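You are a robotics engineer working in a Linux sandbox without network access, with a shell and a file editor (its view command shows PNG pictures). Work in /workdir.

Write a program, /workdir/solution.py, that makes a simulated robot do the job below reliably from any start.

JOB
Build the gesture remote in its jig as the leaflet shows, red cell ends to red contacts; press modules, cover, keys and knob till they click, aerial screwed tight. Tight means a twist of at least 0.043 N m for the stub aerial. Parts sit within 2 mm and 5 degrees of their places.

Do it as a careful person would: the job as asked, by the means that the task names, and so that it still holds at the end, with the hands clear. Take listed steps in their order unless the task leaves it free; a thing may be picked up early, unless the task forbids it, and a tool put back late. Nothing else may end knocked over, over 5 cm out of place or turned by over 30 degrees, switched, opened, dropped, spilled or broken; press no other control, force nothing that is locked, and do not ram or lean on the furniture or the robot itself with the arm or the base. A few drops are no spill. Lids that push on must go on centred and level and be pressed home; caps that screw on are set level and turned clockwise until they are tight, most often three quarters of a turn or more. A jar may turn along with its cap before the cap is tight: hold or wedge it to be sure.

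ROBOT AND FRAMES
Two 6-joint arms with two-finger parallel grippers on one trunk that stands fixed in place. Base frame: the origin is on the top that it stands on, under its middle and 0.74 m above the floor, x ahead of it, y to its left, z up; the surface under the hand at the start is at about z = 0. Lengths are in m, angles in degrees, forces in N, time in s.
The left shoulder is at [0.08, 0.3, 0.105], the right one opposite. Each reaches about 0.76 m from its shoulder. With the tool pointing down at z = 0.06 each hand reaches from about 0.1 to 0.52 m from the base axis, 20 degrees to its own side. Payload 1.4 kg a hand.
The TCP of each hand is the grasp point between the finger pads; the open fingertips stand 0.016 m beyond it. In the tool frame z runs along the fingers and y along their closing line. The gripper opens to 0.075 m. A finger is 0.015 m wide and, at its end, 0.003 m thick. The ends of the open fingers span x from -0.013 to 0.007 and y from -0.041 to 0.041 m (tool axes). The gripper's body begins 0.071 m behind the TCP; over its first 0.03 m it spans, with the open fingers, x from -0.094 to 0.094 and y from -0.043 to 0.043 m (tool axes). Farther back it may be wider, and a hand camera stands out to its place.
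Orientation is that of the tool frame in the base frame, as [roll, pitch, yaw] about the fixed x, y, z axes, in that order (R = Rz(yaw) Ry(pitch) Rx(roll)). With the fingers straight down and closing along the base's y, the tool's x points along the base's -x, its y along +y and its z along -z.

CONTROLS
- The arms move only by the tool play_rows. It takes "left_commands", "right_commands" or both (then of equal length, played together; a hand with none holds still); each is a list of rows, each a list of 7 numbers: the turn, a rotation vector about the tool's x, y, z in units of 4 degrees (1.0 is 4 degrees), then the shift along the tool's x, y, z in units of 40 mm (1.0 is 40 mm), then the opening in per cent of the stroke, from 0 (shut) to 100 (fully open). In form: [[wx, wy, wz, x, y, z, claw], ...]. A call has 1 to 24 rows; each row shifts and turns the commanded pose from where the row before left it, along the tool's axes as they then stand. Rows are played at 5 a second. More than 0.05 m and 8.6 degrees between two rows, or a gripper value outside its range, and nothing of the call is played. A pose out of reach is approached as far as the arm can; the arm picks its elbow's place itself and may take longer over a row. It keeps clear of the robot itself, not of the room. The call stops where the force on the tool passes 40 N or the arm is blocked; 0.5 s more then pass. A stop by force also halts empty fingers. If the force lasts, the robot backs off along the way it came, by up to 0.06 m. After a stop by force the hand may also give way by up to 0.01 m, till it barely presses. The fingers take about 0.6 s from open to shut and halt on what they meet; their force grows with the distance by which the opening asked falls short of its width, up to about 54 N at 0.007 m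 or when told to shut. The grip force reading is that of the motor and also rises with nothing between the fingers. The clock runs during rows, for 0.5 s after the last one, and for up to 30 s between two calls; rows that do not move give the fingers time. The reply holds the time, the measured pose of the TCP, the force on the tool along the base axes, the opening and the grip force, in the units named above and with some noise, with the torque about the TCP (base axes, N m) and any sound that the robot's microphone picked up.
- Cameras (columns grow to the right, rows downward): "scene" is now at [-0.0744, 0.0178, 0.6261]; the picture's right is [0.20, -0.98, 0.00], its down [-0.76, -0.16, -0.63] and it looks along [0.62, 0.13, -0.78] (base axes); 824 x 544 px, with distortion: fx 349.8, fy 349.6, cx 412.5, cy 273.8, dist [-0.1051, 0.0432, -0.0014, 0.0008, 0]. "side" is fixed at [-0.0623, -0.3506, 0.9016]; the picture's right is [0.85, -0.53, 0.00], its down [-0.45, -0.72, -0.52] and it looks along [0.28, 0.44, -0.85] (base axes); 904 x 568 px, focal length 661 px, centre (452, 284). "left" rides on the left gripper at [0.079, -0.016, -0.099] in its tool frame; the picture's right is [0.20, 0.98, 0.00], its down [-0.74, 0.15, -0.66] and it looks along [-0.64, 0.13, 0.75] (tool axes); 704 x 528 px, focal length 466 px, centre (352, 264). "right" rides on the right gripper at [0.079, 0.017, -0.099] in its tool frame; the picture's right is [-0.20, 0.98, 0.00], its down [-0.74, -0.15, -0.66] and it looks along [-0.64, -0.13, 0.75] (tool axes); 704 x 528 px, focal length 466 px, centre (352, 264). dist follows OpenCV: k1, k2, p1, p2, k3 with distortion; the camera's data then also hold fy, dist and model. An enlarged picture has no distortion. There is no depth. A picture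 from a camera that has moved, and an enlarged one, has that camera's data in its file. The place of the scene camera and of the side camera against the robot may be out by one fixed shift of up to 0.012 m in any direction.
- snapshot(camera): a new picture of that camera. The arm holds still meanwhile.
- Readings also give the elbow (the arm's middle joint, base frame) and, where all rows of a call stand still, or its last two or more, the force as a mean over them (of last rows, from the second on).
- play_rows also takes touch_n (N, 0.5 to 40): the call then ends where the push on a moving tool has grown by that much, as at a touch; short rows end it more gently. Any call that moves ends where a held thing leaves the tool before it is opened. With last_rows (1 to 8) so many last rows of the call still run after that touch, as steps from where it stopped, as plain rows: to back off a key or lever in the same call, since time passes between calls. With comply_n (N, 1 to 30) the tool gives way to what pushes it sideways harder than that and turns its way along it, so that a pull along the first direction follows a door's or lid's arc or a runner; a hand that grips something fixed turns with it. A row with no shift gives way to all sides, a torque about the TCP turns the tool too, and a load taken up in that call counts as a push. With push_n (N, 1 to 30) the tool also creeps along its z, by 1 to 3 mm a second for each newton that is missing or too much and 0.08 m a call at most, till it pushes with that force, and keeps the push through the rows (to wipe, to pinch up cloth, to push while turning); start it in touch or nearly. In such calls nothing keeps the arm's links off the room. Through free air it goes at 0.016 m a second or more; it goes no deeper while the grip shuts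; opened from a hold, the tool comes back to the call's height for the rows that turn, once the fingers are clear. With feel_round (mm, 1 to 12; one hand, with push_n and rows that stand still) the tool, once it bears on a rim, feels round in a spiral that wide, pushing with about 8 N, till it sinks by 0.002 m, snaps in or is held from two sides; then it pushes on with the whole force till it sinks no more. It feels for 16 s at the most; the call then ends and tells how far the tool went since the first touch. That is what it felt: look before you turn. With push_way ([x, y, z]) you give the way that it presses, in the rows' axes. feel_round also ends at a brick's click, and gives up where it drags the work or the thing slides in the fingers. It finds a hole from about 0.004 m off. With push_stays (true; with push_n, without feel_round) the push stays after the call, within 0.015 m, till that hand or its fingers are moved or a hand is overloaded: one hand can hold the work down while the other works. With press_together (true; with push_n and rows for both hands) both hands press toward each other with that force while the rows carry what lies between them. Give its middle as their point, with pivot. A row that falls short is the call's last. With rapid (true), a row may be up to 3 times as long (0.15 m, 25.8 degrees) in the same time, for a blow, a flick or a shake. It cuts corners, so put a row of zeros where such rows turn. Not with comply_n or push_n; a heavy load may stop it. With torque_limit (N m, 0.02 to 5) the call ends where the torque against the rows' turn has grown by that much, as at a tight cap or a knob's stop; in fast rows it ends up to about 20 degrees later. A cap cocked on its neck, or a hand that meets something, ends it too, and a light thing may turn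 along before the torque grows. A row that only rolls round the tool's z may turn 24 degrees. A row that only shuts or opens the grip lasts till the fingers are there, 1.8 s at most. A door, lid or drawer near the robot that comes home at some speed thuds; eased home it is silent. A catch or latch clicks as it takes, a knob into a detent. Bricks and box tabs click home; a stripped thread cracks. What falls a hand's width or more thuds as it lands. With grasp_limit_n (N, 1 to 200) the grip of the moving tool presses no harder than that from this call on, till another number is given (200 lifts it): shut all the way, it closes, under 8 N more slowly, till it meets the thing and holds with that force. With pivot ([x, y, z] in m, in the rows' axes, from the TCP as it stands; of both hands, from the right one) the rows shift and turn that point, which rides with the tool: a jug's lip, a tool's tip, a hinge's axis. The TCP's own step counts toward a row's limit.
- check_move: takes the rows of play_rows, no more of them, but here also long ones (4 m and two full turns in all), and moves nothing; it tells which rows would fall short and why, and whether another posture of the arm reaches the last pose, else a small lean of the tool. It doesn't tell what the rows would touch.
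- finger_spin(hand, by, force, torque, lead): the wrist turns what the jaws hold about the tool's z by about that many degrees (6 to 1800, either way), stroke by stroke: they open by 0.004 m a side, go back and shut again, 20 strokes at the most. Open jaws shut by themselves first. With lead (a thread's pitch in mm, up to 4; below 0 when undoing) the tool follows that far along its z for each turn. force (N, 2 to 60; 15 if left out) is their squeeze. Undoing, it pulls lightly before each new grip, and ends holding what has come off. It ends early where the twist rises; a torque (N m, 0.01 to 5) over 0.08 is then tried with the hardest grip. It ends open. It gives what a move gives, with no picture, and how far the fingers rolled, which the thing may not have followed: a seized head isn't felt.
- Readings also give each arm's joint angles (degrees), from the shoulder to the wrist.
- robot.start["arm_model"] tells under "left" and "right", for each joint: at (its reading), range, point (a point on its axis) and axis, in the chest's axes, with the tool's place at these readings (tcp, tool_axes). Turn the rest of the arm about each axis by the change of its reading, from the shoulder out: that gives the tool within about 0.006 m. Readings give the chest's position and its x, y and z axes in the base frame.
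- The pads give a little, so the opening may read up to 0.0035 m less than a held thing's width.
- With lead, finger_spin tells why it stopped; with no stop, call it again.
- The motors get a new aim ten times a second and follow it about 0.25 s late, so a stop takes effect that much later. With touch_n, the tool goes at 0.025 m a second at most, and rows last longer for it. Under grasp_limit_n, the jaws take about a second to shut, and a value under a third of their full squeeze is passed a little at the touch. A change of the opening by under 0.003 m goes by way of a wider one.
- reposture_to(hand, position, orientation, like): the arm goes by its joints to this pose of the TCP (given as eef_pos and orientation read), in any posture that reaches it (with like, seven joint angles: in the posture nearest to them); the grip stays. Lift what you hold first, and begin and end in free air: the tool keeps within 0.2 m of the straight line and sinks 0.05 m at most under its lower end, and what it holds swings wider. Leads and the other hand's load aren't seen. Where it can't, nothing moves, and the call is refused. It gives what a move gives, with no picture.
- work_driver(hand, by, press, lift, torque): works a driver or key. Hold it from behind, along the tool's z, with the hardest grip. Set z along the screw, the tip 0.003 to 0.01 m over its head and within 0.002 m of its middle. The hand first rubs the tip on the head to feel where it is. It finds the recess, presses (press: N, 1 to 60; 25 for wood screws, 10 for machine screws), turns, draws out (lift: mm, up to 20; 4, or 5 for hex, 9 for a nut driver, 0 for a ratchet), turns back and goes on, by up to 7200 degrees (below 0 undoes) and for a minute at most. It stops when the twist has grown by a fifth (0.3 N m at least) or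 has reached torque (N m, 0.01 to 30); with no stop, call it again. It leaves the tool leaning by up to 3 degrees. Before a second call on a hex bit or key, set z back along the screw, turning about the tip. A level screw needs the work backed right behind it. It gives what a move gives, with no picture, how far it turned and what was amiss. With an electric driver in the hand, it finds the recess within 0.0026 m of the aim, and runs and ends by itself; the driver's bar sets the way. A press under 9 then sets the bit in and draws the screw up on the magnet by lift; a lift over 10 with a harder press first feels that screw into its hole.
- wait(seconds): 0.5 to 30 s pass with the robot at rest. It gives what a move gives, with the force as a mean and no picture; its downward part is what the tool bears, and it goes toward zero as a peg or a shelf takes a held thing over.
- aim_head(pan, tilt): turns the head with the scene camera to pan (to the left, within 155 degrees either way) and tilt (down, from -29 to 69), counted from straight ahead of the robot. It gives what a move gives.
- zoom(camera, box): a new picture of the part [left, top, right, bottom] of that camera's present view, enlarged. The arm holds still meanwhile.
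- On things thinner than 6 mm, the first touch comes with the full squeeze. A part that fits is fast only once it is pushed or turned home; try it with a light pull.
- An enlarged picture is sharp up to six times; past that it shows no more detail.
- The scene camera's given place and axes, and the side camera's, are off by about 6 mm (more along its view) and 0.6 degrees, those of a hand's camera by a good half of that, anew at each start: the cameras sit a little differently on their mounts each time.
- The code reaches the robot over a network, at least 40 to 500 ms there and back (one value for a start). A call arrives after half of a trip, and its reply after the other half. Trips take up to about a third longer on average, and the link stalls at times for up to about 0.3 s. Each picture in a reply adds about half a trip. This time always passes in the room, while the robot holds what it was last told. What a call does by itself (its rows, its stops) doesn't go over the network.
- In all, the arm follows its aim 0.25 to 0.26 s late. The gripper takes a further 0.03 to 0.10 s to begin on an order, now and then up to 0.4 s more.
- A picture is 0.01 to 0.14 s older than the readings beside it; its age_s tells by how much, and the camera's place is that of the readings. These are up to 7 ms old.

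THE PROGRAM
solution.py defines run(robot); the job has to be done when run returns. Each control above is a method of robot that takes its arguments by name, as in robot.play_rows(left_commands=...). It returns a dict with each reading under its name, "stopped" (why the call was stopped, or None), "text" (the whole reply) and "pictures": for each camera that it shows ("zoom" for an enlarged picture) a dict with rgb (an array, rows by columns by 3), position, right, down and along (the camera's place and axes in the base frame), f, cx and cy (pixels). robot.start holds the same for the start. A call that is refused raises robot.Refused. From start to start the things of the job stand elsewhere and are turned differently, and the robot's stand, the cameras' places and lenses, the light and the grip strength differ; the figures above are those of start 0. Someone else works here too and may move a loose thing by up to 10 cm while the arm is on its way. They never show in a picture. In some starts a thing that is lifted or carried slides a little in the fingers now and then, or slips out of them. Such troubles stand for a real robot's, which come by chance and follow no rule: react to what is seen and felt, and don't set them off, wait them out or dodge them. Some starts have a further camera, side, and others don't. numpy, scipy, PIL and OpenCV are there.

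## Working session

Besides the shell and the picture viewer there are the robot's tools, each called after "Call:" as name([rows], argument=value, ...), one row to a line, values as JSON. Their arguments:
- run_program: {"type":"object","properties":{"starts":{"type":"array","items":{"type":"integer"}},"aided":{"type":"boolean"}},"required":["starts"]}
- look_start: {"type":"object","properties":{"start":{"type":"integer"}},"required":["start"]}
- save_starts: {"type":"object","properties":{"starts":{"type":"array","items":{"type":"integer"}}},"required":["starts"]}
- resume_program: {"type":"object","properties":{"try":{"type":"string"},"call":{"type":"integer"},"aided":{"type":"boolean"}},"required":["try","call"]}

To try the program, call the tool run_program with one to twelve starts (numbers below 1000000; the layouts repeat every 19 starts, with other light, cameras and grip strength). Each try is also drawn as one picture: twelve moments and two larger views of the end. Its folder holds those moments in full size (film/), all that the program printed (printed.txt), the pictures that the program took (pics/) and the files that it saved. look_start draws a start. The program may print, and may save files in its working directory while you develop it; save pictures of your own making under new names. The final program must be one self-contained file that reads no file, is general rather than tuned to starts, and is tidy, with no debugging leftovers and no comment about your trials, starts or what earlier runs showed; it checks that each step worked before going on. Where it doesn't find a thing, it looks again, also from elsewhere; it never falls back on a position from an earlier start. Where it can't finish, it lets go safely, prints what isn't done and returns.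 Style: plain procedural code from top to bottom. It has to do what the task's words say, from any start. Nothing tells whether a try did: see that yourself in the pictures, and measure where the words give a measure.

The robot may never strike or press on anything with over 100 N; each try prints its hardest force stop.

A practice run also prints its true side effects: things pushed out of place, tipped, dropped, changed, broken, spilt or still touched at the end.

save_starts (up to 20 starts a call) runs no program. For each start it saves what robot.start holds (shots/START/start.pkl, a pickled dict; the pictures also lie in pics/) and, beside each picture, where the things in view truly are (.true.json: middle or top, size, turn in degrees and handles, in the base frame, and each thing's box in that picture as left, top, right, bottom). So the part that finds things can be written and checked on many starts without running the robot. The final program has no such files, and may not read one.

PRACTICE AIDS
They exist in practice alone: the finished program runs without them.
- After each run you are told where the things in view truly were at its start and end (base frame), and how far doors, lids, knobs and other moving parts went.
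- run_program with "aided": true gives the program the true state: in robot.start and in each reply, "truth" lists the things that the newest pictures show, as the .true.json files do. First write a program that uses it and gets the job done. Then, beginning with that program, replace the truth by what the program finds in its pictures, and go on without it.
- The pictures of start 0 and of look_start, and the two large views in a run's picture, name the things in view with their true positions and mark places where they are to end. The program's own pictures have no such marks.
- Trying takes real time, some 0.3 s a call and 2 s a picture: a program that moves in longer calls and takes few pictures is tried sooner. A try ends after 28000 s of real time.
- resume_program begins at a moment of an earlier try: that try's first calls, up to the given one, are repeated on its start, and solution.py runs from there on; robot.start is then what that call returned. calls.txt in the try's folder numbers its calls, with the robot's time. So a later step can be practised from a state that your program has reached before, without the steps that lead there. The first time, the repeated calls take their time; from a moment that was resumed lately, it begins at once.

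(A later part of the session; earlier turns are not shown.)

View /tmp/a.png

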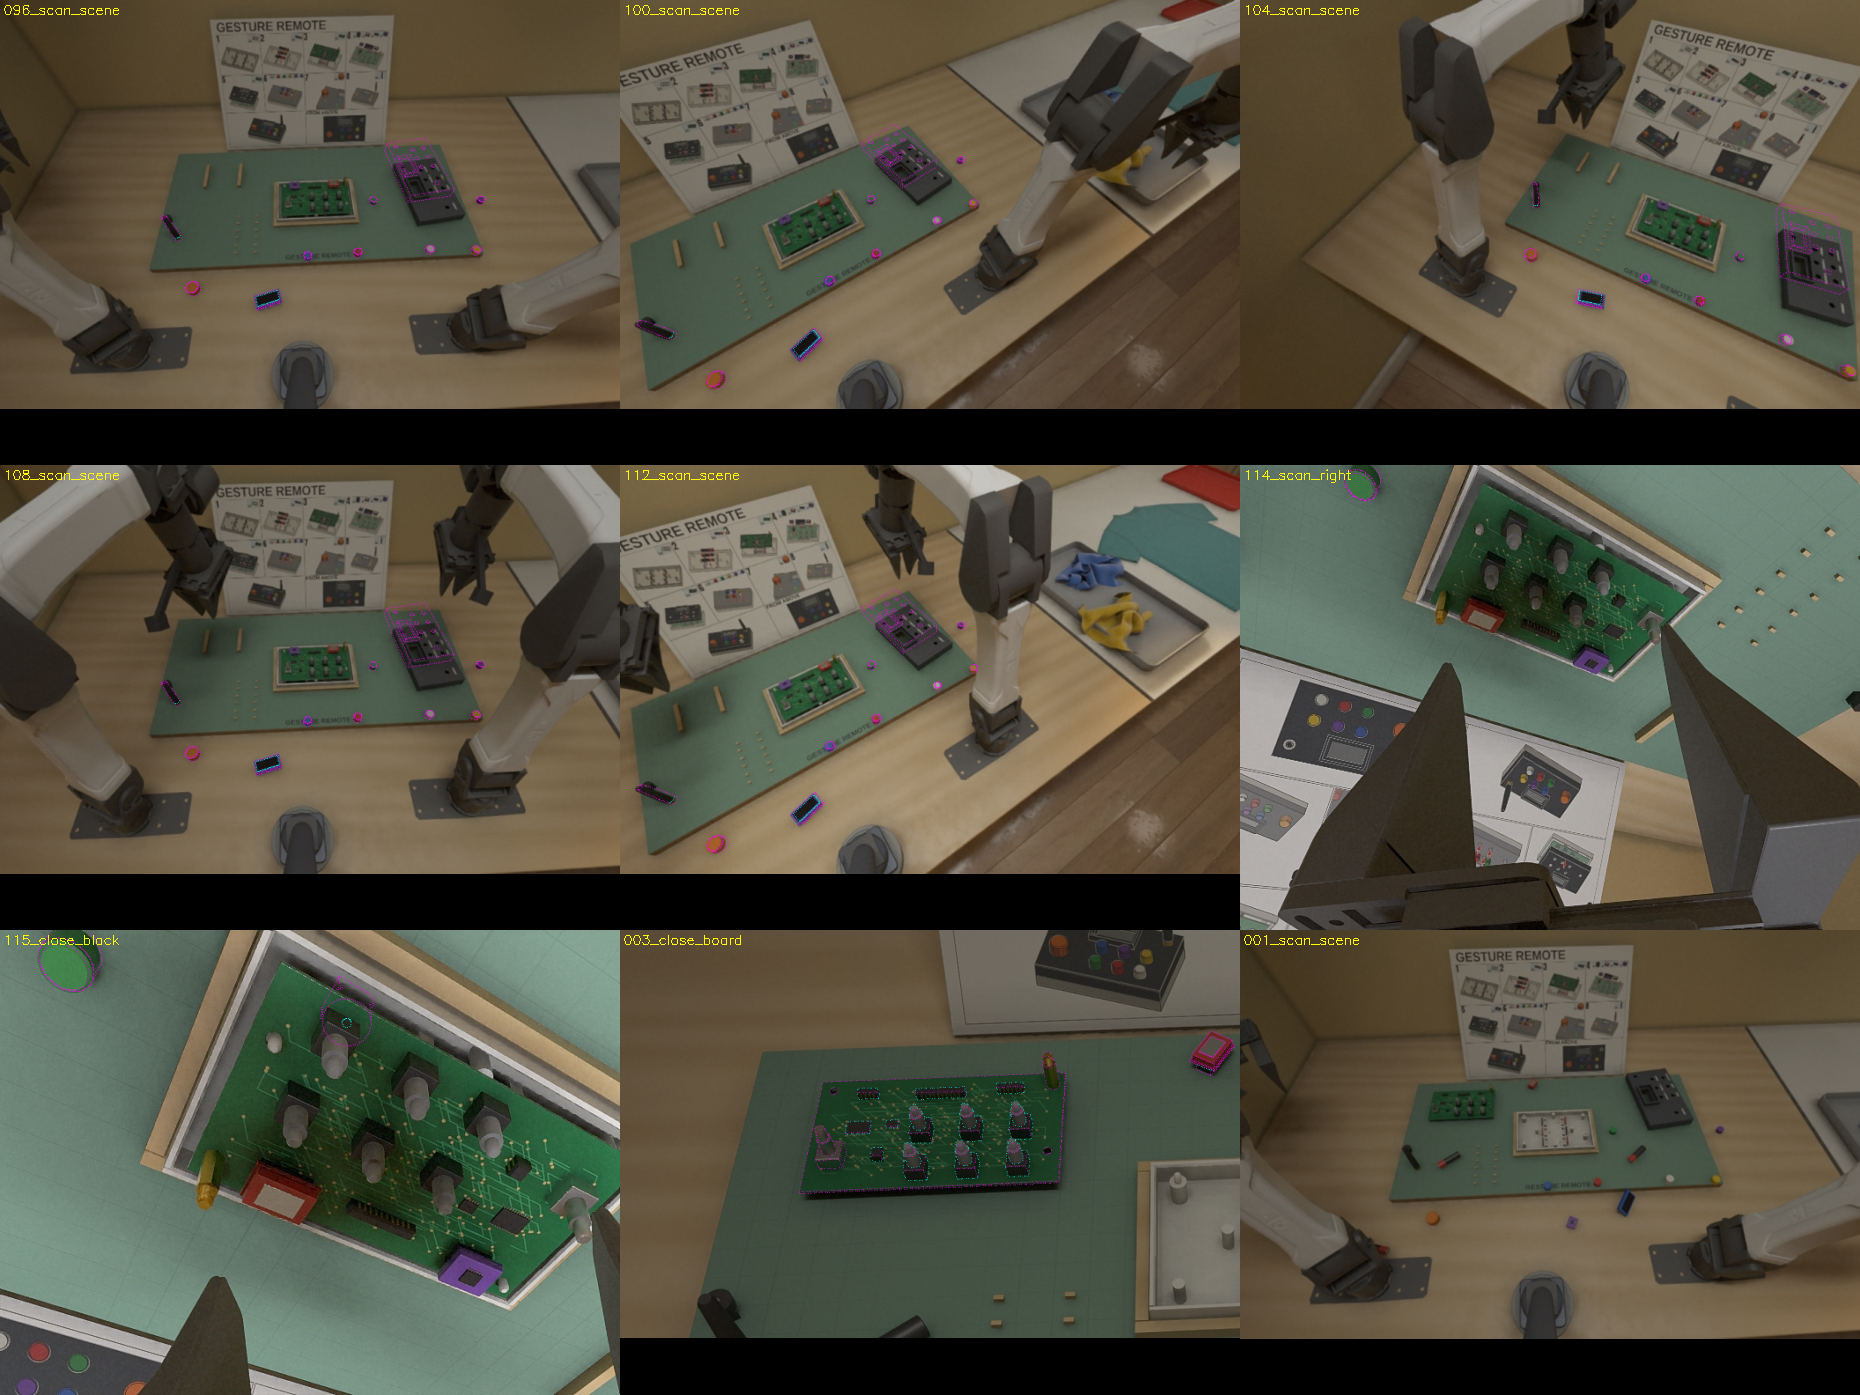

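```bash
cd /workdir && ./lg 33 162 400 'cell|reply|shoved' | grep -v 'checkpoint\|aimed\|in hand' | cut -c1-170 | tail -85
```

```text
  538   91 outline cell 0.28
  538   91 look cell None None None None
  538   91 ERR 315 the cell is not where it was 
  543   91 placed cell [98.6 76.0 53.0 81.4 60.0 81.7] 0.60 [-0.5 -0.1 -1.1 -0.1 -11.9 -0.1] off 0.85
  543   91 DONE cell fast False off 0.85
  563   97 found cell [364.4 -43.4 37.7] 20.44 0.49 0.73
  563   97 plan cell right 5.01 False tilt 5.97 704.77 165.30  (to [270.0 -190.0 24.9] 0.00)
  578   99 outline cell 0.29
  578   99 look cell None None None None
  578   99 ERR 339 the cell is not where it was 
  583  100 placed cell [104.7 76.6 53.4 80.7 58.4 79.9] 0.67 [-0.6 -0.5 -0.4 -0.2 -10.1 0.0] off 0.95
  583  100 DONE cell fast False off 0.95
  619  106 found cell [364.3 -43.4 37.7] 20.27 0.48 0.73
  619  107 plan cell right 5.37 False tilt 15.94 532.94 141.90  (to [270.0 -190.0 24.9] 0.00)
  634  108 outline cell 0.50
  634  108 look cell (0.50 0.30) [8.0 4.6 -7.8] 21.05 19.95
  634  109 ERR 373 no way to grip the cell 
  634  109 plan cell none [372.9 -37.8 28.0] 21.05
  642  111 outline cell 0.65
  642  111 look cell (0.65 0.39) [-1.6 0.5 1.4] 21.18 19.38
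  642  112 ERR 377 no way to grip the cell 
  642  112 plan cell none [372.0 -36.8 28.1] 21.18
  650  113 outline cell 0.63
  650  113 look cell (0.63 0.26) [1.0 -1.9 1.5] 20.42 20.11
  650  115 ERR 380 no way to grip the cell 
  650  116 plan cell none [373.2 -37.5 27.4] 20.42
  661  117 outline cell 0.79
  661  117 look cell (0.79 0.39) [-1.5 2.9 1.6] 20.01 20.29
  661  120 ERR 383 no way to grip the cell 
  661  120 plan cell left 2.16 True tilt 0.50 522.65 15.33  
  682  121 look cell (0.54 0.60) [-0.1 -2.4 1.1] 0.48 1.16
  682  121 plan cell left 1.61 True tilt 0.48 3.79 0.29  
  716  123 lowered cell [1.2 2.9 0.4]
  720  124 placed cell [103.2 86.1 57.0 93.0 79.3 71.8] 0.56 [-0.3 -1.2 -0.4 -0.3 2.4 0.5] off 1.03
  720  124 DONE cell fast False off 1.03
  720  125 plan cell none [373.0 -34.9 26.7] 20.01
  739  126 outline cell 0.80
  739  126 look cell (0.80 0.32) [0.9 -0.1 -1.2] 19.97 16.87
  739  129 ERR 423 no way to grip the cell 
  739  130 plan cell none [373.4 -35.3 26.6] 19.97
  750  132 look cell (0.34 0.51) [-0.3 -3.3 10.1] 39.06 16.88
  750  133 plan cell right 5.42 False tilt 19.04 31.39 9.47  (to [135.0 65.0 8.9] 5.00)
  756  135 outline cell 0.45
  756  135 look cell (0.45 0.13) [-0.3 -1.3 -5.6] 39.68 12.24
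  756  136 plan cell right 4.95 False tilt 19.67 8.12 0.90  (to [135.0 65.0 8.9] 5.00)
  776  136 ERR 438 the fingers missed the cell 
  776  138 plan cell right 5.57 False tilt 23.56 8.76 175.72  (to [135.0 65.0 8.9] 5.00)
  788  139 outline cell 0.25
  788  139 look cell None None None None
  788  139 ERR 442 the cell is not where it was 
  802  140 placed cell [95.2 75.2 40.3 78.3 59.6 77.7] 0.58 [0.1 1.8 -1.0 4.4 12.9 0.8] off 2.39
  802  140 DONE cell fast False off 2.39
  820  141 placed cell [99.8 82.6 62.3 93.6 89.4 75.4] 0.53 [0.0 -0.9 -1.1 0.1 8.8 0.1] off 0.32
  820  141 DONE cell fast False off 0.32
  854  146 found cell [313.6 -47.8 33.6] 22.97 0.41 0.68
  854  148 plan cell left 5.38 False tilt 2.98 307.95 93.77  (to [135.0 20.0 9.1] 5.00)
  867  149 outline cell 0.30
  867  149 look cell None None None None
  867  149 ERR 484 the cell is not where it was 
  889  150 placed cell [87.6 76.2 54.6 81.2 61.7 77.7] 0.51 [-0.4 1.1 -1.0 1.5 -4.9 -0.3] off 1.03
  889  150 DONE cell fast False off 1.03
  909  151 placed cell [104.7 77.4 64.1 96.0 92.1 74.7] 0.59 [0.1 -0.9 -1.0 0.2 10.6 0.0] off 0.34
  909  151 DONE cell fast False off 0.34
  925  155 found cell [368.5 -46.8 34.3] 18.32 0.49 0.73
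  925  157 plan cell left 6.56 False tilt 13.87 564.88 134.73  (to [135.0 20.0 9.1] 5.00)
  937  159 outline cell 0.39
  937  159 look cell None None None None
  937  159 ERR 520 the cell is not where it was 
  956  159 placed cell [98.4 71.6 52.6 74.5 63.3 75.9] 0.65 [0.0 0.7 -0.2 1.7 -3.9 -0.1] off 1.09
  956  159 DONE cell fast False off 1.09
  977  160 placed cell [102.6 81.0 63.2 93.9 89.7 74.2] 0.56 [0.2 -0.9 -1.0 0.2 10.2 -0.0] off 0.34
  977  160 DONE cell fast False off 0.34
 1011  166 found cell [313.1 -47.4 34.0] 24.89 0.32 0.69
 1011  168 plan cell right 5.37 False tilt 1.38 508.19 125.34  (to [120.0 20.0 9.1] 5.00)
 1025  169 look cell (0.37 0.39) [-1.8 4.0 13.5] 31.97 29.07
 1025  171 plan cell right 4.27 False tilt 11.95 21.27 30.30  (to [135.0 65.0 8.9] 5.00)
 1032  172 outline cell 0.33
 1032  172 look cell None None None None
 1032  172 ERR 568 the cell is not where it was 
 1037  173 placed cell [100.9 75.0 49.8 78.7 54.5 76.7] 0.64 [-0.0 0.9 -0.7 1.7 15.3 0.2] off 0.98
 1037  173 DONE cell fast False off 0.98
 1054  173 placed cell [106.5 73.0 63.1 94.6 90.1 74.3] 0.61 [0.1 -0.8 -0.9 0.2 11.1 -0.0] off 0.30
 1054  173 DONE cell fast False off 0.30
 1054  173 ERR 579 gave up on the cell 
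 1064  173 END 582 ['cell', 'board', 'screen module', 'tilt module', 'radio module', 'buzzer', 'cover', 'blue key', 'purple key', 'yellow key', 'green key', 'red key', 'w
```

```bash
cd /workdir && cat src/40_room.py src/45_motion.py
```

```text
# ---------------------------------------------------------------- what stands in the hands' way

def done_parts(job, *kinds):
    return [part for part in job['parts'] if part['done'] and part['kind'] in kinds]


def lying_free(job):
    """The fitted parts that nothing holds in place as yet."""
    return [] if done_parts(job, 'cover') else done_parts(job, 'board') or done_parts(job, 'cell')


def built_solids(job):
    """What can be seen of the remote as far as it is built, in its own frame."""
    if done_parts(job, 'cover'):
        solids, shown = set_at(place_at(0, 0, BOARD_SEAT), STEMS), done_parts(job, 'cover', 'key', 'knob', 'aerial')
    else:
        solids, shown = [] if done_parts(job, 'board') else TRAY_INSIDE, lying_free(job)
    return TRAY + solids + [solid for part in shown for solid in set_at(part['place'], part['solids'])]


def update_bench(job):
    """Bring the shapes up to date; the board carries the modules that are on it."""
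    board = next(part for part in job['parts'] if part['kind'] == 'board')
    board['solids'] = BOARD + [solid for part in done_parts(job, 'module')
                               for solid in set_at(inverse(board['place']) @ part['place'], part['solids'])]
    board['shape'] = make_shape(board['solids'])
    job['remote shape'], job['bench shape'] = make_shape(built_solids(job)), make_shape(built_solids(job) + JIG + MAT)


def loose_things(job, but=None):
    return [(part['shape'], part['T']) for part in job['parts']
            if part['T'] is not None and not part['done'] and part is not but]


def foot_of(arm):
    return arm['foot'][:2] + arm['errors'][6:8]


def fixed_things(job):
    feet = [cone('black', *foot_of(arm) / MM, 0, 70, 76) for arm in job['arms']]
    posts = feet + [cone('black', 0, 0, 0, 40, 100), cone('black', 0, 0, 0, 600, 50)]
    return [(job['bench shape'], job['bench']), (make_shape(PEGS + RAILS + LEAFLET + WALL), job['bench']), (make_shape(posts), np.eye(4))]


def within_mat(job, points):
    """How far points lie inside the mat's edge, in m."""
    right, away, _ = np.moveaxis(carry(inverse(job['bench']), points), -1, 0)
    return np.minimum(0.34 - np.abs(right), 0.16 - np.abs(away - 0.015))


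def on_table(job, point):
    right, away, _ = carry(inverse(job['bench']), point) / MM
    return TABLE_ENDS[0] < right < TABLE_ENDS[1] and away < 200 and point[0] > 0.02


def height_map(things, centre, half, step):
    """The heights of the things' tops on a square grid."""
    corner, size = centre[:2] - half, int(2 * half / step) + 1
    heights, outlines = np.zeros((size, size), np.float32), []
    for shape, T in things:
        points = carry(T, shape['corners'])
        cells = np.round((points[:, :2] - corner) / step * 16).astype(np.int32)
        outlines += [(points[ring, 2].max(), cells[ring]) for ring in shape['rings']]
    for top, cells in sorted(outlines, key=lambda outline: outline[0]):
        cv2.fillConvexPoly(heights, cv2.convexHull(cells), float(top), shift=4)
    return {'corner': corner, 'step': step, 'heights': heights}


def widened(chart, margin):
    size = 2 * int(round(margin / chart['step'])) + 1
    return {**chart, 'heights': cv2.dilate(chart['heights'], cv2.getStructuringElement(cv2.MORPH_ELLIPSE, (size, size)))}


def heights_at(chart, points):
    cells = np.clip(((points[..., :2] - chart['corner']) / chart['step'] + 0.5).astype(int), 0, len(chart['heights']) - 1)
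    return chart['heights'][cells[..., 1], cells[..., 0]]


def hand_outline():
    """Points on the hand in its own frame, with how far each moves out with the held width and with the gap beside it."""
    points = []
    for z, least, thick in [(15.5, -4, 2), (12.5, -7, 2.8), (9, -10, 3.6), (4, -14.5, 4.5), (-2, -20, 5.4), (-10, -27, 6.5),
                            (-22, -37.5, 11), (-38, -52, 17.5), (-52, -95, 26)]:
        for side in (-1, 1):
            along = np.linspace(least, 7, int(np.ceil((7 - least) / (5 if z > -12 else 15))) + 1)
            points += [(x, side * thick, z, side, side) for x in along]
            points += [(x, side * 0.7, z, side, side * out) for x in (along if z > 15 else (least, 7)) for out in (0, 0.7)]
    points += [(x, y, -55, 0, 0) for x in (-95, -65, -30, 0) for y in (-42, -20, 0, 20, 42)]
    points += [(x, y, z, 0, 0) for x, z in [(72, -90), (100, -100)] for y in (-32, -10, 10, 32)]
    points += [(x, y, -170, 0, 0) for x in (-80, -10) for y in (-40, 40)]
    return np.array(points) * [MM, MM, MM, 1, 1]


HAND = hand_outline()


def hand_points(T, width, gap):
    sideways = HAND[:, 3] * np.asarray(width)[..., None] / 2 + HAND[:, 4] * gap
    return carry(T, HAND[:, :3]) + sideways[..., None] * T[..., None, :3, 1]


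def surroundings(job, centre, but):
    """Height maps round a place, each with the cost of a hand that is clear of it but not of the one before."""
    fixed = fixed_things(job)
    hard, both = [height_map(things, centre, 0.22, MM) for things in (fixed, fixed + loose_things(job, but))]
    return [(widened(both, 4 * MM), 0.0), (widened(both, 2 * MM), 0.6), (widened(both, MM), 1.5), (both, 4.0),
            (widened(hard, MM), 9.0), (hard, 12.0)]


def crowding(charts, T, widths, gap):
    """The cost of the hand's nearness to other things at each of the poses."""
    cost = np.full(len(T), np.inf)
    for first in range(0, len(T), 1500):
        which = np.arange(first, min(first + 1500, len(T)))
        points = hand_points(T[which], widths[which], gap)
        for chart, price in charts:
            clear = (points[..., 2] > heights_at(chart, points) + 1.2 * MM).all(1)
            cost[which[clear]] = price
            which, points = which[~clear], points[~clear]
    return cost


HAND_BALLS = np.array([(-44, 0, -120, 45), (82, 20, -114, 19)] + [(x, side * y, z, radius) for side in (-1, 1) for x, y, z, radius in [
    (-84, 52, -58, 18), (-44, 40, -50, 24), (-5, 42, -60, 26), (-7, 33, -2, 17)]]) * MM
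BALL_RADII = np.r_[np.array([48, 45, 40, 40, 50, 60, 45, 35, 35, 42, 50]) * MM, HAND_BALLS[:, 3]]
POST_BALLS = np.array([[-0.15 * z, 0, z, 0.025 if z else 0.06] for z in np.arange(0, 0.6, 0.04)])


def arm_balls(arm, q):
    """The centres of balls that cover an arm, from its foot to its hand."""
    shoulder, elbow, wrist, centre = np.moveaxis(arm_points(arm, q), -2, 0)
    links = [a + (b - a) * share for a, b in ((shoulder, elbow), (elbow, wrist)) for share in (0.25, 0.5, 0.75, 1.0)]
    foot = np.broadcast_to(arm['foot'] + 0.04 * UP, shoulder.shape)
    hand = carry(forward(arm, q), HAND_BALLS[:, :3] * [1, -arm['outward'], 1])
    return np.concatenate([np.stack([foot, shoulder] + links + [centre], -2), hand], -2)


def rod_gap(points, first, last, radius):
    """How far points lie outside a round rod between two ends."""
    along = last - first
    share = np.clip(np.sum((points - first) * along, -1, keepdims=True) / np.sum(along * along, -1, keepdims=True), 0, 1)
    return np.linalg.norm(points - first - share * along, axis=-1) - radius


def body_gap(arm, q):
    """How far an arm keeps from its own foot and upper arm, the head's post, the other arm and the wall."""
    balls = arm_balls(arm, q).astype(np.float32)
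    hand, foot = balls[..., 11:, :], arm['foot']
    others = np.linalg.norm(balls[..., 3:, None, :] - arm['keep off'][:, :3].astype(np.float32), axis=-1) - arm['keep off'][:, 3]
    plate = np.stack([hand[..., 0] - foot[0] - 0.04, np.abs(np.abs(hand[..., 1]) - abs(foot[1])) - 0.103, hand[..., 2] - 0.05], -1)
    own = np.minimum.reduce([rod_gap(hand, foot, foot + 0.07 * UP, 0.045), rod_gap(hand, balls[..., 1:2, :], balls[..., 5:6, :], 0.04),
                             np.linalg.norm(plate.clip(0), axis=-1)])
    return np.minimum.reduce([(others.min(-1) - BALL_RADII[3:]).min(-1), (own - BALL_RADII[11:]).min(-1),
                              (arm['wall'] - balls[..., 1] - BALL_RADII).min(-1)])


def rest_pose(arm, swing):
    return tool_pose(arm['foot'] + turn(UP, swing * arm['outward']) @ [0.33, 0, 0.2], swing * arm['outward'], 15)


def mark_out(job):
    """Choose how far aside each arm rests, and note what the other must then keep off."""
    for arm in job['arms']:
        arm['wall'], arm['keep off'] = carry(job['bench'], [TABLE_ENDS[0] * MM, 0, 0])[1] - 0.015, POST_BALLS
        swings = np.arange(-10, 101, 5)
        clear = np.array([body_gap(arm, joints_for(arm, rest_pose(arm, swing))) > 0.025 for swing in swings])
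        arm['rest'] = swings[max(np.cumprod(clear).sum() - 1, 0)]
    for arm, other in zip(job['arms'], job['arms'][::-1]):
        arm['keep off'] = np.r_[POST_BALLS, np.c_[arm_balls(other, joints_for(other, rest_pose(other, other['rest']))), BALL_RADII]]


def strain(arm, T, rise=0.03):
    """The cost of tool poses to an arm that must also get that far above them."""
    q = joints_to_reach(arm, np.stack([T, shifted(T, rise * UP)]))
    room, elbow = joint_room(q).min(0), np.nan_to_num(np.degrees(q[..., 2]).min(0))
    gap = np.full(room.shape, -1.0)
    gap[room > 1] = body_gap(arm, q[0][room > 1])
    cost = ((angle_between(T[..., :3, 2], -UP) / 28) ** 2 + 1.5 * np.clip(1 - room / 7, 0, None)
            + np.clip(45 - elbow, 0, None) / 12 + 4 * np.clip(1 - gap / 0.035, 0, None) ** 2 + np.clip(9 - gap / MM, 0, None))
    return np.where(gap > -0.008, cost, np.inf)


# ---------------------------------------------------------------- moving

def note_reply(job, reply):
    for arm in job['arms']:
        if arm['side'] + '_eef_pos' in reply:
            arm['read'], arm['opening'] = reading(reply, arm['side']), reply[arm['side'] + '_grip_width']
            arm['borne'], arm['twist'] = reply[arm['side'] + '_wrist_force'][2], -arm['read'][:3, 2] @ reply[arm['side'] + '_torque']
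    if any(sound in str(reply.get('heard')) for sound in ('snap', 'click')) and job['at work']['kind'] in CLICKING:
        job['at work']['fast'] = True
    log_reply(job, reply)  #DEV
    return reply


def command_for(arm, T):
    """The pose to ask for, so that the tool truly gets to T."""
    q = joints_to_reach(arm, inverse(arm['fix']) @ T)
    if np.isnan(q).any():
        raise RuntimeError('a pose is out of reach')
    return forward(arm, q)


def rows_through(arm, commands, stride=0.04):
    rows = []
    for A, B in zip([arm['read']] + list(commands), commands):
        step, (mm, degrees) = difference(B, A), apart(B, A)
        count = int(max(mm * MM / stride, degrees / 8)) + 1
        stations = [nudged(A, step * k / count) for k in range(count + 1)]
        for first, second in zip(stations, stations[1:]):
            D = inverse(first) @ second
            rows.append(np.r_[np.degrees(rotation_vector(D[:3, :3])) / 4, D[:3, 3] / 0.04])
    return rows


def play(job, arm, rows, still=0, **options):
    """Play rows, and make sure that nothing was lost or run into on the way."""
    rows = [[float(x) for x in row] + [arm['claw']] for row in list(rows) + [np.zeros(6)] * still]
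    arm['parked'] = None
    for first in range(0, len(rows), 24):
        reply = note_reply(job, job['robot'].play_rows(**{arm['side'] + '_commands': rows[first:first + 24]}, **options))
        part, emptied = arm['held'], 'left the tool' in str(reply['stopped'])
        if part is not None and (emptied or arm['opening'] < 4 * MM):
            arm['held'] = None
            raise RuntimeError('the %s slipped from the fingers' % part['name'])
        if part is not None and arm['opening'] < arm['held width'] - 5 * MM:
            arm['held width'] = arm['opening']
            raise RuntimeError('the %s turned in the fingers' % part['name'])
        if emptied:
            return
        if reply['stopped'] and not {'touch_n', 'feel_round'} & set(options):
            raise RuntimeError('the %s hand was stopped' % arm['side'])


def glide(job, arm, T, still=1, stride=0.04, **options):
    play(job, arm, rows_through(arm, [command_for(arm, T)], stride), still, **options)


def settle(job, arm, T, within=0.6, tries=3):
    """Correct the hand till it stands within so many mm of a pose."""
    for _ in range(tries):
        mm, degrees = apart(hand_pose(arm), T)
        if mm < within and degrees < 1.5 * within:
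            break
        glide(job, arm, T, still=2)


def miss(arm, T):
    """How far the fingertips, or what they hold, are from where the tool pose T would have them, in mm."""
    tip = FINGERTIP * UP if arm['held'] is None else arm['in hand'][:3, 3]
    return (carry(hand_pose(arm), tip) - carry(T, tip)) / MM


def sink(job, arm, T, rises, square_within=0.5):
    """Come down on a pose by way of these heights in mm, mending at each what the joints' friction left of the last step.

    The wrist has the most play, so it is left alone while it is nearly square. False if the hand came down on something.
    """
    least = np.inf
    for rise in rises:
        aim, now = shifted(T, rise * MM * UP), hand_pose(arm)
        if miss(arm, aim)[2] > 0:
            glide(job, arm, shifted(now, -miss(arm, aim) * MM) if apart(aim, now)[1] < square_within else aim, stride=0.012)
            log(job, '   sink', rise, miss(arm, T), (difference(hand_pose(arm), T) * DEV_UNITS)[3:], 'F', arm['borne'])  #DEV
            least = min(least, arm['borne'])
            if arm['borne'] > least + 9 or miss(arm, aim)[2] > 10:
                return False
    return True


def set_opening(arm, width):
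    arm['claw'] = float(np.clip(width / 0.075 * 100, 0, 100))


def lifted(arm, q, floor, pull):
    """Joint angles with the tool at least that high and drawn in, leaning it outward as far as the wrist needs."""
    T = forward(arm, q)
    across = turn(UP, np.degrees(q[:, 0])) @ ASIDE
    spots = T[:, :3, 3] + np.clip(floor - T[:, 2, 3], 0, None)[:, None] * UP - pull[:, None] * np.cross(across, UP)
    trials = joints_for(arm, pose(spots, turn(across, -np.arange(0, 62, 2.0)[:, None]) @ T[:, :3, :3]))
    fits = joint_room(trials) >= np.minimum(joint_room(q) - 0.01, 1.0)
    return np.where(fits.any(0)[:, None], trials[fits.argmax(0), np.arange(len(q))], q)


def above(arm, T, rise):
    """A pose that far over T, leant outward if the arm needs it."""
    q = joints_for(arm, command_for(arm, T))[None]
    return arm['fix'] @ true_pose(arm, lifted(arm, q, forward(arm, q)[0, 2, 3] + rise, np.zeros(1))[0])


def lift(job, arm, rise):
    """Rise straight out of a tight place: the joints that turn back are led through their play at once."""
    q, top = joints_for(arm, arm['read']), above(arm, hand_pose(arm), rise)
    goal = joints_for(arm, command_for(arm, top))
    lead = np.clip(goal - q, -1.5 * JOINT_PLAY, 1.5 * JOINT_PLAY)
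    play(job, arm, rows_through(arm, forward(arm, np.linspace(q, goal, int(rise / 0.008) + 2)[1:] + lead)), 1)
    if miss(arm, top)[2] < -6:
        glide(job, arm, top)


def load_points(arm):
    """Points on the hand and what it holds, in the tool frame."""
    points = hand_points(np.eye(4), max(arm['opening'], arm['claw'] * 0.00075 * (arm['held'] is None)), 0.0)[::3]
    if arm['held'] is None:
        return points
    shape = arm['held']['shape']
    grid = np.stack(np.meshgrid(*[np.linspace(a, b, int((b - a) / 0.025) + 2) for a, b in zip(shape['low'], shape['high'])]), -1)
    return np.vstack([points, carry(arm['in hand'], grid.reshape(-1, 3))])


def route(job, arm, goal):
    """Joint angles on a way up, across and down to the goal's, clear of everything."""
    start = joints_for(arm, arm['read'])
    ends = forward(arm, np.array([start, goal]))
    mm, degrees = apart(*ends)
    far = mm > 60 or degrees > 30
    chart = widened(height_map(fixed_things(job) + loose_things(job, arm['held']), np.array([0.2, 0.0]), 0.8, 0.005), 0.012)
    share = np.linspace(0, 1, int(max(mm / 25, np.degrees(np.abs(goal - start)).max() / 5)) + 2)
    between, points, best = start + share[:, None] * (goal - start), load_points(arm), (np.inf, None)
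    for floor in np.arange(ends[:, 2, 3].min(), 0.27, 0.015):
        for pull in (0, 0.04, -0.04, 0.08, -0.09):
            if 10 * (floor + abs(pull)) < best[0]:
                way = lifted(arm, between, floor, pull * np.clip(3 * np.sin(np.pi * share), 0, 1))
                swept = carry(true_pose(arm, way), points)
                sunk = np.maximum(heights_at(chart, swept) + 0.012, 0.072 * far) - swept[..., 2]
                risk = np.clip(np.maximum(sunk.max(1), 0.015 - body_gap(arm, way)), 0, 0.02).sum()
                cost = 10 * (floor + abs(pull)) + 100 * risk
                best = min(best, (cost, way), key=lambda pair: pair[0])
    rise = [lifted(arm, np.array([q] * 4), np.linspace(z, forward(arm, top)[2, 3], 5)[:4], np.zeros(4))
            for q, z, top in [(start, ends[0, 2, 3], best[1][0]), (goal, ends[1, 2, 3], best[1][-1])]]
    return np.vstack([rise[0], best[1], rise[1][::-1]])


def thinned(commands):
    """The poses without those that a single row can pass by."""
    kept = [commands[0]]
    for here, then in zip(commands[1:], commands[2:]):
        mm, degrees = apart(then, kept[-1])
        legs = np.diff([kept[-1][:3, 3], here[:3, 3], then[:3, 3]], axis=0)
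        if mm > 39 or degrees > 7.9 or np.linalg.norm(np.cross(*legs)) > 0.004 * max(mm * MM, 0.002):
            kept.append(here)
    return kept[1:] + [commands[-1]]


def travel(job, arm, T):
    """Take the hand to a pose by a safe way, with the other arm parked."""
    if apart(hand_pose(arm), T)[0] > 60:
        arm['fix'] = np.eye(4)
    goal = joints_for(arm, command_for(arm, T))
    for _ in range(3):
        play(job, arm, rows_through(arm, thinned(forward(arm, route(job, arm, goal)))), 1)
        mm, degrees = apart(hand_pose(arm), T)
        if mm < 20 and degrees < 6:
            return settle(job, arm, T, 2.5)
        log(job, 'travel fell short', mm, degrees)  #DEV
    raise RuntimeError('the %s hand did not get through' % arm['side'])


def park(job, arm, short_by=0):
    """Put an arm aside, out of the other's way and the scene camera's."""
    swing = max(arm['rest'] - short_by, -25)
    if arm['parked'] != swing:
        travel(job, arm, rest_pose(arm, swing))
        arm['parked'] = swing


def take_turn(job, arm):
    """Clear the bench for this arm."""
    for other in job['arms']:
        if other is not arm:
            park(job, other)
```

```bash
cd /workdir && grep -n -v '  search\|sink\|checkpoint' runs/033_start162/log.txt | sed -n 1,150p | cut -c1-170 | grep -v 'view.*close\|aimed\|in hand'
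```

```text
1:    0    1 bench 0.68 [346.7 -38.6 17.2] -90.30
2:   12    2 bench 0.69 [346.5 -38.5 16.7] -90.33
3:   15    2   view 1 scan scene
5:   15    3 found cover [427.8 -293.1 34.1] 0.18 0.88 0.71
9:   15    4 found purple key [341.2 -426.7 6.1] 0.04 0.72 0.81
11:   15    4 found green key [340.8 -171.3 24.2] 0.21 0.85 0.98
16:   15    6 found board [437.9 176.2 41.0] 0.23 0.55 0.70
20:   15    7 found radio module [495.6 6.5 24.7] 0.27 0.53 0.64
28:   15    9 found screen module [172.3 -170.2 8.6] 39.15 0.64 0.63
31:   15    9 found red key [213.3 -117.7 24.0] 0.15 0.78 0.85
34:   15   10 found white key [211.3 -265.4 24.1] 0.22 0.76 0.89
37:   15   11 found knob [162.2 211.3 8.3] 0.41 0.81 1.00
41:   15   12 found tilt module [137.1 -58.9 7.6] 3.82 0.63 0.83
45:   15   13 found blue key [210.8 -15.7 24.0] 0.04 0.80 0.88
50:   15   15 found cell [274.6 -210.5 24.9] 0.26 0.71 0.64
53:   15   15 found yellow key [204.8 -359.1 24.0] 0.20 0.72 0.87
56:   15   16 found cell [283.3 190.6 26.3] 16.95 0.74 0.61
59:   15   16 found aerial [272.2 256.5 58.5] 0.02 0.82 0.64
61:   36   17   view 12 scan scene
64:   40   17   view 14 scan scene
65:   53   18   view 15 scan scene
68:   57   19   view 17 scan scene
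69:   60   19   view 18 scan scene
70:   67   19   view 19 scan scene
73:   70   20   view 21 scan scene
78:   75   22   view 23 scan scene
79:   89   23 fingers left [53.4] [-3.9 -1.9 5.0]
80:   89   24 locate left 0.61 [-2.4 9.9 -5.0 1.7 2.4 -2.7]
81:   89   24   view 24 calibrate
82:   95   24 fingers left [54.4 43.6] [-3.8 -1.9 4.8]
83:   95   25 locate left 0.72 [-0.4 -0.1 0.3 0.4 -0.3 -0.1]
84:   95   25   view 25 calibrate
85:  102   26 fingers left [54.2 44.4 54.2] [-3.8 -1.9 4.8]
86:  102   27 locate left 0.62 [-0.5 -0.1 1.2 0.1 -0.6 -0.3]
87:  102   27   view 26 calibrate
88:  108   27 fingers left [54.1 43.1 53.8 48.3] [-3.9 -1.9 5.0]
89:  108   28 locate left 0.59 [1.6 1.5 -0.7 -0.5 0.5 0.2]
90:  108   28   view 27 calibrate
91:  115   29 fingers left [54.6 43.4 54.4 47.7 54.0] [-3.8 -1.9 4.8]
92:  115   30 locate left 0.61 [-1.4 0.2 0.3 -0.1 -0.2 -0.0]
93:  115   30   view 28 calibrate
94:  115   30 errors [0.1 -0.4 0.4 0.8 0.6 1.1 0.5 0.2 0.0 1.5 0.1 0.0 0.2 -0.1 0.6 0.2 -0.8 0.1 0.5 0.1]
95:  133   31 fingers right [51.8] [2.5 5.2 0.5]
96:  133   32 locate right 0.69 [-6.2 0.4 -1.0 1.5 1.2 -2.4]
97:  133   32   view 29 calibrate
98:  139   32 fingers right [51.7 51.9] [2.7 5.2 0.3]
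99:  139   33 locate right 0.75 [-1.0 2.1 -1.6 0.4 -0.2 -0.3]
100:  139   33   view 30 calibrate
101:  145   33 fingers right [52.3 51.4 54.9] [2.6 5.2 0.3]
102:  145   34 locate right 0.69 [0.1 -0.8 -3.4 -0.0 0.1 0.3]
103:  145   34   view 31 calibrate
104:  152   35 fingers right [51.9 52.2 53.9 48.3] [2.7 5.2 0.3]
105:  152   36 locate right 0.62 [0.9 0.9 -0.3 0.2 0.6 0.2]
106:  152   36   view 32 calibrate
107:  159   37 fingers right [52.0 51.1 54.6 49.5 51.1] [2.6 5.3 0.4]
108:  159   38 locate right 0.70 [1.1 0.2 -0.6 -0.3 0.5 -0.1]
109:  159   38   view 33 calibrate
110:  159   38 errors [-0.6 0.0 0.5 -0.4 -1.0 0.5 -0.6 0.3 0.0 0.4 -0.7 -0.1 -0.9 -0.1 -0.3 1.5 0.2 0.1 0.5 0.4]
112:  159   38 plan cell right 2.53 True tilt 9.77 182.56 23.71  
113:  164   38 locate right 0.00 [0.0 0.0 0.0 -0.0 -0.0 0.0]
115:  164   38   view 34 look cell
116:  164   38 look cell (0.67 0.51) [-2.1 0.4 -1.5] 6.42 16.20
117:  164   39 plan cell right 1.83 True tilt 9.15 2.03 0.81  
123:  175   39 grip 14.00 13.00 [0.3 0.1 -1.3] gap 5.00
125:  185   39 locate right 0.74 [-0.2 0.2 0.7 -0.2 -0.4 -0.1]
126:  185   39 remote 0.63 [-0.0 0.0 0.0 0.0 0.0 0.0]
127:  185   39   view 35 aim
129:  185   39   view 36 hand cell
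134:  193   39 locate right 0.72 [-0.7 1.5 -0.2 -0.0 -0.0 0.2]
135:  193   39 remote 0.60 [-0.0 0.0 0.0 0.0 0.0 -0.0]
136:  193   39   view 37 aim
138:  193   39   view 38 hand cell
143:  198   39 dipped [0.4 0.6 6.8] F 0.90
144:  199   39 drawn [-0.8 5.2 5.1]
145:  201   39 lowered cell [-0.8 4.0 2.7]
146:  201   39 release gap 2.50
147:  204   39 locate right 0.73 [0.1 -1.1 -0.8 -0.1 0.0 -0.0]
148:  204   39 remote 0.63 [0.0 0.1 0.0 -0.0 -0.0 0.0]
149:  204   39   view 39 aim
150:  204   40 placed cell [102.4 82.1 49.8 88.1 53.7 74.7] 0.62 [-0.5 0.2 -1.0 0.3 -0.9 -0.2] off 0.81
151:  204   40   view 40 placed cell
152:  204   40 DONE cell fast False off 0.81
154:  204   40 plan cell left 1.29 True tilt 10.43 325.60 90.10  
155:  220   40 locate left 0.00 [0.0 -0.0 0.0 -0.0 -0.0 0.0]
157:  220   41   view 41 look cell
158:  220   41 look cell (0.57 0.64) [-3.1 -0.3 -1.1] 0.66 16.83
159:  220   41 plan cell left 0.49 True tilt 9.39 6.52 1.47  
165:  230   41 grip 14.00 13.00 [-0.1 -0.1 -1.1] gap 5.00
167:  237   41 locate left 0.71 [-1.2 -1.0 -0.5 0.0 -0.1 -0.1]
168:  237   41 remote 0.59 [0.0 0.0 0.0 0.0 0.0 0.0]
169:  237   41   view 42 aim
171:  237   42   view 43 hand cell
177:  246   42 locate left 0.70 [2.0 1.6 -0.4 -0.0 -0.1 0.2]
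178:  246   42 remote 0.58 [0.0 0.0 -0.0 0.0 -0.0 0.0]
179:  246   42   view 44 aim
181:  246   42   view 45 hand cell
184:  249   42 dipped [1.1 1.1 6.9] F 1.50
185:  250   42 drawn [1.8 -6.9 9.4]
186:  252   42 lowered cell [0.9 -6.4 4.8]
187:  252   42 release gap 5.00
188:  255   43 locate left 0.70 [-0.3 -0.2 0.0 0.1 -0.2 0.0]
189:  255   43 remote 0.57 [0.0 0.0 0.0 -0.0 0.0 0.0]
190:  255   43   view 46 aim
191:  255   43 placed cell [62.9 87.4 74.2 78.1 69.1 97.5] 0.55 [0.5 -3.9 4.8 -15.2 11.2 0.3] off 10.11
192:  255   43   view 47 placed cell
193:  259   43 ERR 148 a pose is out of reach 
195:  259   44 plan cell left 3.43 False tilt 5.15 5.62 4.62  (to [135.0 20.0 6.9] 0.00)
196:  260   44 locate left 0.63 [-1.3 -0.4 0.2 0.0 -0.0 -0.2]
198:  260   45   view 48 look cell
199:  260   45 look cell (0.69 0.79) [0.1 -1.5 -2.0] 17.16 17.83
200:  260   46 plan cell left 3.42 False tilt 7.05 2.73 2.27  (to [135.0 20.0 6.9] 0.00)
206:  272   46 grip 14.00 13.00 [0.6 -2.0 2.5] gap 5.00
208:  279   46   view 49 hand cell
212:  288   46 locate left 0.41 [1.9 -0.0 0.0 0.0 -0.0 -0.0]
214:  288   47   view 50 look cell
215:  288   47 look cell (0.67 0.72) [1.1 -0.8 0.6] 0.56 1.83
217:  308   47 locate right 0.71 [-1.1 -0.4 0.7 -0.3 -0.6 -0.2]
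218:  308   47 remote 0.65 [0.1 0.0 -0.0 -0.0 -0.0 0.0]
219:  308   47   view 51 aim
220:  308   47 placed cell [97.5 85.6 49.0 94.2 44.4 68.2] 0.62 [0.3 0.2 -1.0 0.2 11.4 0.1] off 0.55
221:  308   47   view 52 placed cell
222:  308   47 DONE cell fast False off 0.55
224:  308   48 plan cell right 0.98 True tilt 0.56 254.24 31.22  
225:  314   48 locate right 0.00 [0.0 -0.0 0.0 0.0 -0.0 -0.0]
227:  314   48   view 53 look cell
228:  314   48 look cell (0.68 0.67) [2.4 0.3 1.9] 13.31 1.71
229:  314   48 plan cell right 0.15 True tilt 1.05 4.00 0.42  
```

```bash
cd /workdir && grep -n 'view\|found' runs/033_start162/log.txt | awk '$2>=380 && $2<=580' | cut -c1-100 | head -70; cat src/50_views.py | sed -n 1,110p
```

```text
283:  383   58   view 70 look cell
289:  390   62   view 71 look cell
295:  396   62   view 72 aim
297:  396   63   view 73 placed cell
302:  400   63   view 74 aim
304:  400   64   view 75 placed cell
307:  400   64   view 76 scan right
308:  400   64   view 77 close black
309:  414   64   view 78 scan scene
311:  414   65   view 79 close red
312:  414   66   view 80 close black
313:  414   66   view 81 close black
314:  419   66   view 82 scan scene
316:  419   67   view 83 close red
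318:  419   68 found cell [368.9 -49.9 34.1] 33.35 0.49 0.74
319:  419   68   view 84 close red
320:  419   68   view 85 close black
325:  432   71   view 86 look cell
331:  451   71   view 87 aim
333:  451   72   view 88 placed cell
338:  456   72   view 89 aim
340:  456   72   view 90 placed cell
343:  456   73   view 91 scan right
344:  456   73   view 92 close black
345:  469   73   view 93 scan scene
347:  469   74   view 94 close red
348:  469   74   view 95 close black
349:  474   75   view 96 scan scene
351:  474   75   view 97 close red
353:  474   76 found cell [369.0 -49.4 33.9] 31.04 0.49 0.72
354:  474   76   view 98 close red
358:  487   80   view 99 look cell
364:  496   83   view 100 look cell
374:  516   86   view 101 hand cell
379:  524   87   view 102 look cell
384:  530   87   view 103 aim
386:  530   88   view 104 placed cell
391:  534   88   view 105 aim
393:  534   88   view 106 placed cell
399:  538   91   view 107 look cell
405:  543   91   view 108 aim
407:  543   91   view 109 placed cell
410:  543   91   view 110 scan right
411:  543   92   view 111 close black
412:  543   92   view 112 close black
414:  543   93   view 113 close black
415:  558   93   view 114 scan scene
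417:  558   94   view 115 close red
418:  558   94   view 116 close black
419:  563   94   view 117 scan scene
421:  563   95   view 118 close red
424:  563   97 found cell [364.4 -43.4 37.7] 20.44 0.49 0.73
425:  563   97   view 119 close red
430:  578   99   view 120 look cell
# ---------------------------------------------------------------- cameras, and where they truly are

MAT_TINT = np.log([COLOURS['mat'][0] / COLOURS['mat'][1], 1, COLOURS['mat'][2] / COLOURS['mat'][1]])
GROUND, SURROUND = make_shape(TABLE), make_shape(JIG + MAT)


def arm_of(job, camera):
    return next((arm for arm in job['arms'] if arm['side'] == camera), None)


def camera_now(job, camera):
    arm, eye = arm_of(job, camera), job['eyes'][camera]
    return hand_pose(arm) @ arm['mount'] @ arm['camera'] if arm else camera_pose(eye['picture']) @ eye['fix']


def zoom_box(job, camera, point, span):
    """The part of a camera's view that shows about that many metres round a point."""
    picture = job['eyes'][camera]['picture']
    x, y, z = carry(inverse(camera_now(job, camera)), point)
    flat, size = np.array([x, y]) / z, np.array(picture['rgb'].shape[1::-1])
    if picture.get('dist') is not None:
        flat = flat * (1 + picture['dist'][0] * (flat @ flat) + picture['dist'][1] * (flat @ flat) ** 2)
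    half = size / 2 * np.clip(span / z * picture['f'] / size[1], 1 / 6, 1)
    centre = np.clip(flat * picture['f'] + [picture['cx'], picture['cy']], half, size - half)
    return [int(round(v)) for v in np.r_[centre - half, centre + half]]


def take_view(job, camera, point=None, span=None):
    """A new view from a camera: the whole of it, or enlarged round a point."""
    arm, eye = arm_of(job, camera), job['eyes'][camera]
    if point is None:
        picture = eye['picture'] = note_reply(job, job['robot'].snapshot(camera=camera))['pictures'][camera]
    else:
        picture = note_reply(job, job['robot'].zoom(camera=camera, box=zoom_box(job, camera, point, span)))['pictures']['zoom']
    view = {**make_view(picture, (1, 1, 1) if eye['gain'] is None else eye['gain']), 'camera': camera}
    if arm:
        arm['read'] = view['T'] @ inverse(arm['camera'])
        aim_view(job, view)
    else:
        view['T'] = view['T'] @ eye['fix']
    return view


def aim_view(job, view):
    """Put a hand's view where that hand is now known to be, with the hand and its load in front."""
    arm = arm_of(job, view['camera'])
    view['T'], view['in front'] = camera_now(job, arm['side']), [(make_shape(finger_solids(arm['opening']) + PALM), hand_pose(arm))]


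def bench_things(job):
    return [(job['bench shape'], job['bench']), (GROUND, job['bench'])]


def picture_grid(view, count=30):
    return np.stack(np.meshgrid(*[np.linspace(3, size - 4, count) for size in view['size']]), -1).reshape(-1, 2)


def gain_from_mat(colours):
    """The gains that give the mat its known tint, from colours that are mostly the mat's."""
    bright = colours[colours.sum(1) >= np.median(colours.sum(1))] + 1.0
    return np.exp(MAT_TINT - np.median(np.log(bright / bright[:, 1:2]), 0)).astype(np.float32)


def balance_colours(job, view):
    """Learn a camera's colour cast from the mat."""
    grid = picture_grid(view, 50)
    expected = look_along(view, bench_things(job) + loose_things(job) + view['in front'], grid)[4]
    colours = sample(cv2.blur(view['raw'], (5, 5)).astype(np.float32), grid[expected == PALETTE.index('mat')])
    greenness = np.log((colours[:, 1] + 1) / (colours[:, 0] + 1))
    if len(colours) > 50:
        view['gain'] = job['eyes'][view['camera']]['gain'] = gain_from_mat(colours[np.abs(greenness - np.median(greenness)) < 0.12])


def find_bench(job):
    """Find the mat and the jig on it; they fix the frame in which everything else is measured."""
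    view = take_view(job, 'scene')
    step = 4 * MM
    x, y = np.meshgrid(np.arange(0.0, 0.72, step), np.arange(-0.8, 0.8, step))
    pixels = project(view, np.stack([x, y, 0 * x + MAT_TOP], -1))
    plan = sample(smooth_image(view, 1.0), pixels) + 1
    usable = in_picture(view, pixels) & (plan.sum(2) > 0.5 * np.median(plan.sum(2)))
    greenness = np.log(plan[..., 1] / plan[..., 0])
    mat_level = np.percentile(greenness[usable], 92)
    is_mat = usable & (np.abs(greenness - mat_level) < 0.12)
    view['gain'] = job['eyes']['scene']['gain'] = gain_from_mat(plan[is_mat])
    evidence = np.where(is_mat, 1.0, np.where(usable & (greenness < mat_level), -1.0, 0.0)).astype(np.float32)
    u, v = np.meshgrid(np.arange(-55, 56) * step, np.arange(-100, 101) * step)
    best = (-np.inf, None)
    for facing in range(-105, -74, 3):
        right, away, _ = np.moveaxis(np.stack([u, v, 0 * u], -1) @ turn(UP, facing) / MM, -1, 0)
        pattern = np.where((np.abs(right) < 340) & (np.abs(away - 15) < 160), 1.0, -1.0)
        pattern[(np.abs(right) < 92) & (np.abs(away) < 60)] = -3.0
        _, score, _, (column, row) = cv2.minMaxLoc(cv2.matchTemplate(evidence, pattern.astype(np.float32), cv2.TM_CCORR))
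        best = max(best, (score, pose([x[0, column + 55], y[row + 100, 0], MAT_TOP], turn(UP, facing))), key=lambda pair: pair[0])
    shape, T = job['bench shape'], best[1]
    T = fit_edges([view], shape, T, [(GROUND, T)], weights=spread(12, 1.2), reaches=(8, 5, 3), count=900)[0]
    close = take_view(job, 'scene', T[:3, 3], 0.2)
    T = coarse_align(close, shape, T, [(GROUND, T)], 25)
    T, share, _ = fit_edges([view, close], shape, T, [(GROUND, T)], weights=spread(12, 1.2), reaches=(6, 4, 3, 2), count=900)
    log(job, 'bench', share, T[:3, 3] / MM, heading(T[:3, 0]))  #DEV
    if share < 0.25:
        return False
    job['bench'] = pose(at_height(view, project(view, T[:3, 3]), MAT_TOP), turn(UP, heading(T[:3, 0])))
    job['eyes']['scene']['fix'] = inverse(view['T'] @ inverse(job['eyes']['scene']['fix'])) @ job['bench'] @ inverse(T) @ view['T']
    return True


def held_things(arm):
    return [] if arm['held'] is None else [(arm['held']['shape'], hand_pose(arm) @ arm['in hand'])]
```

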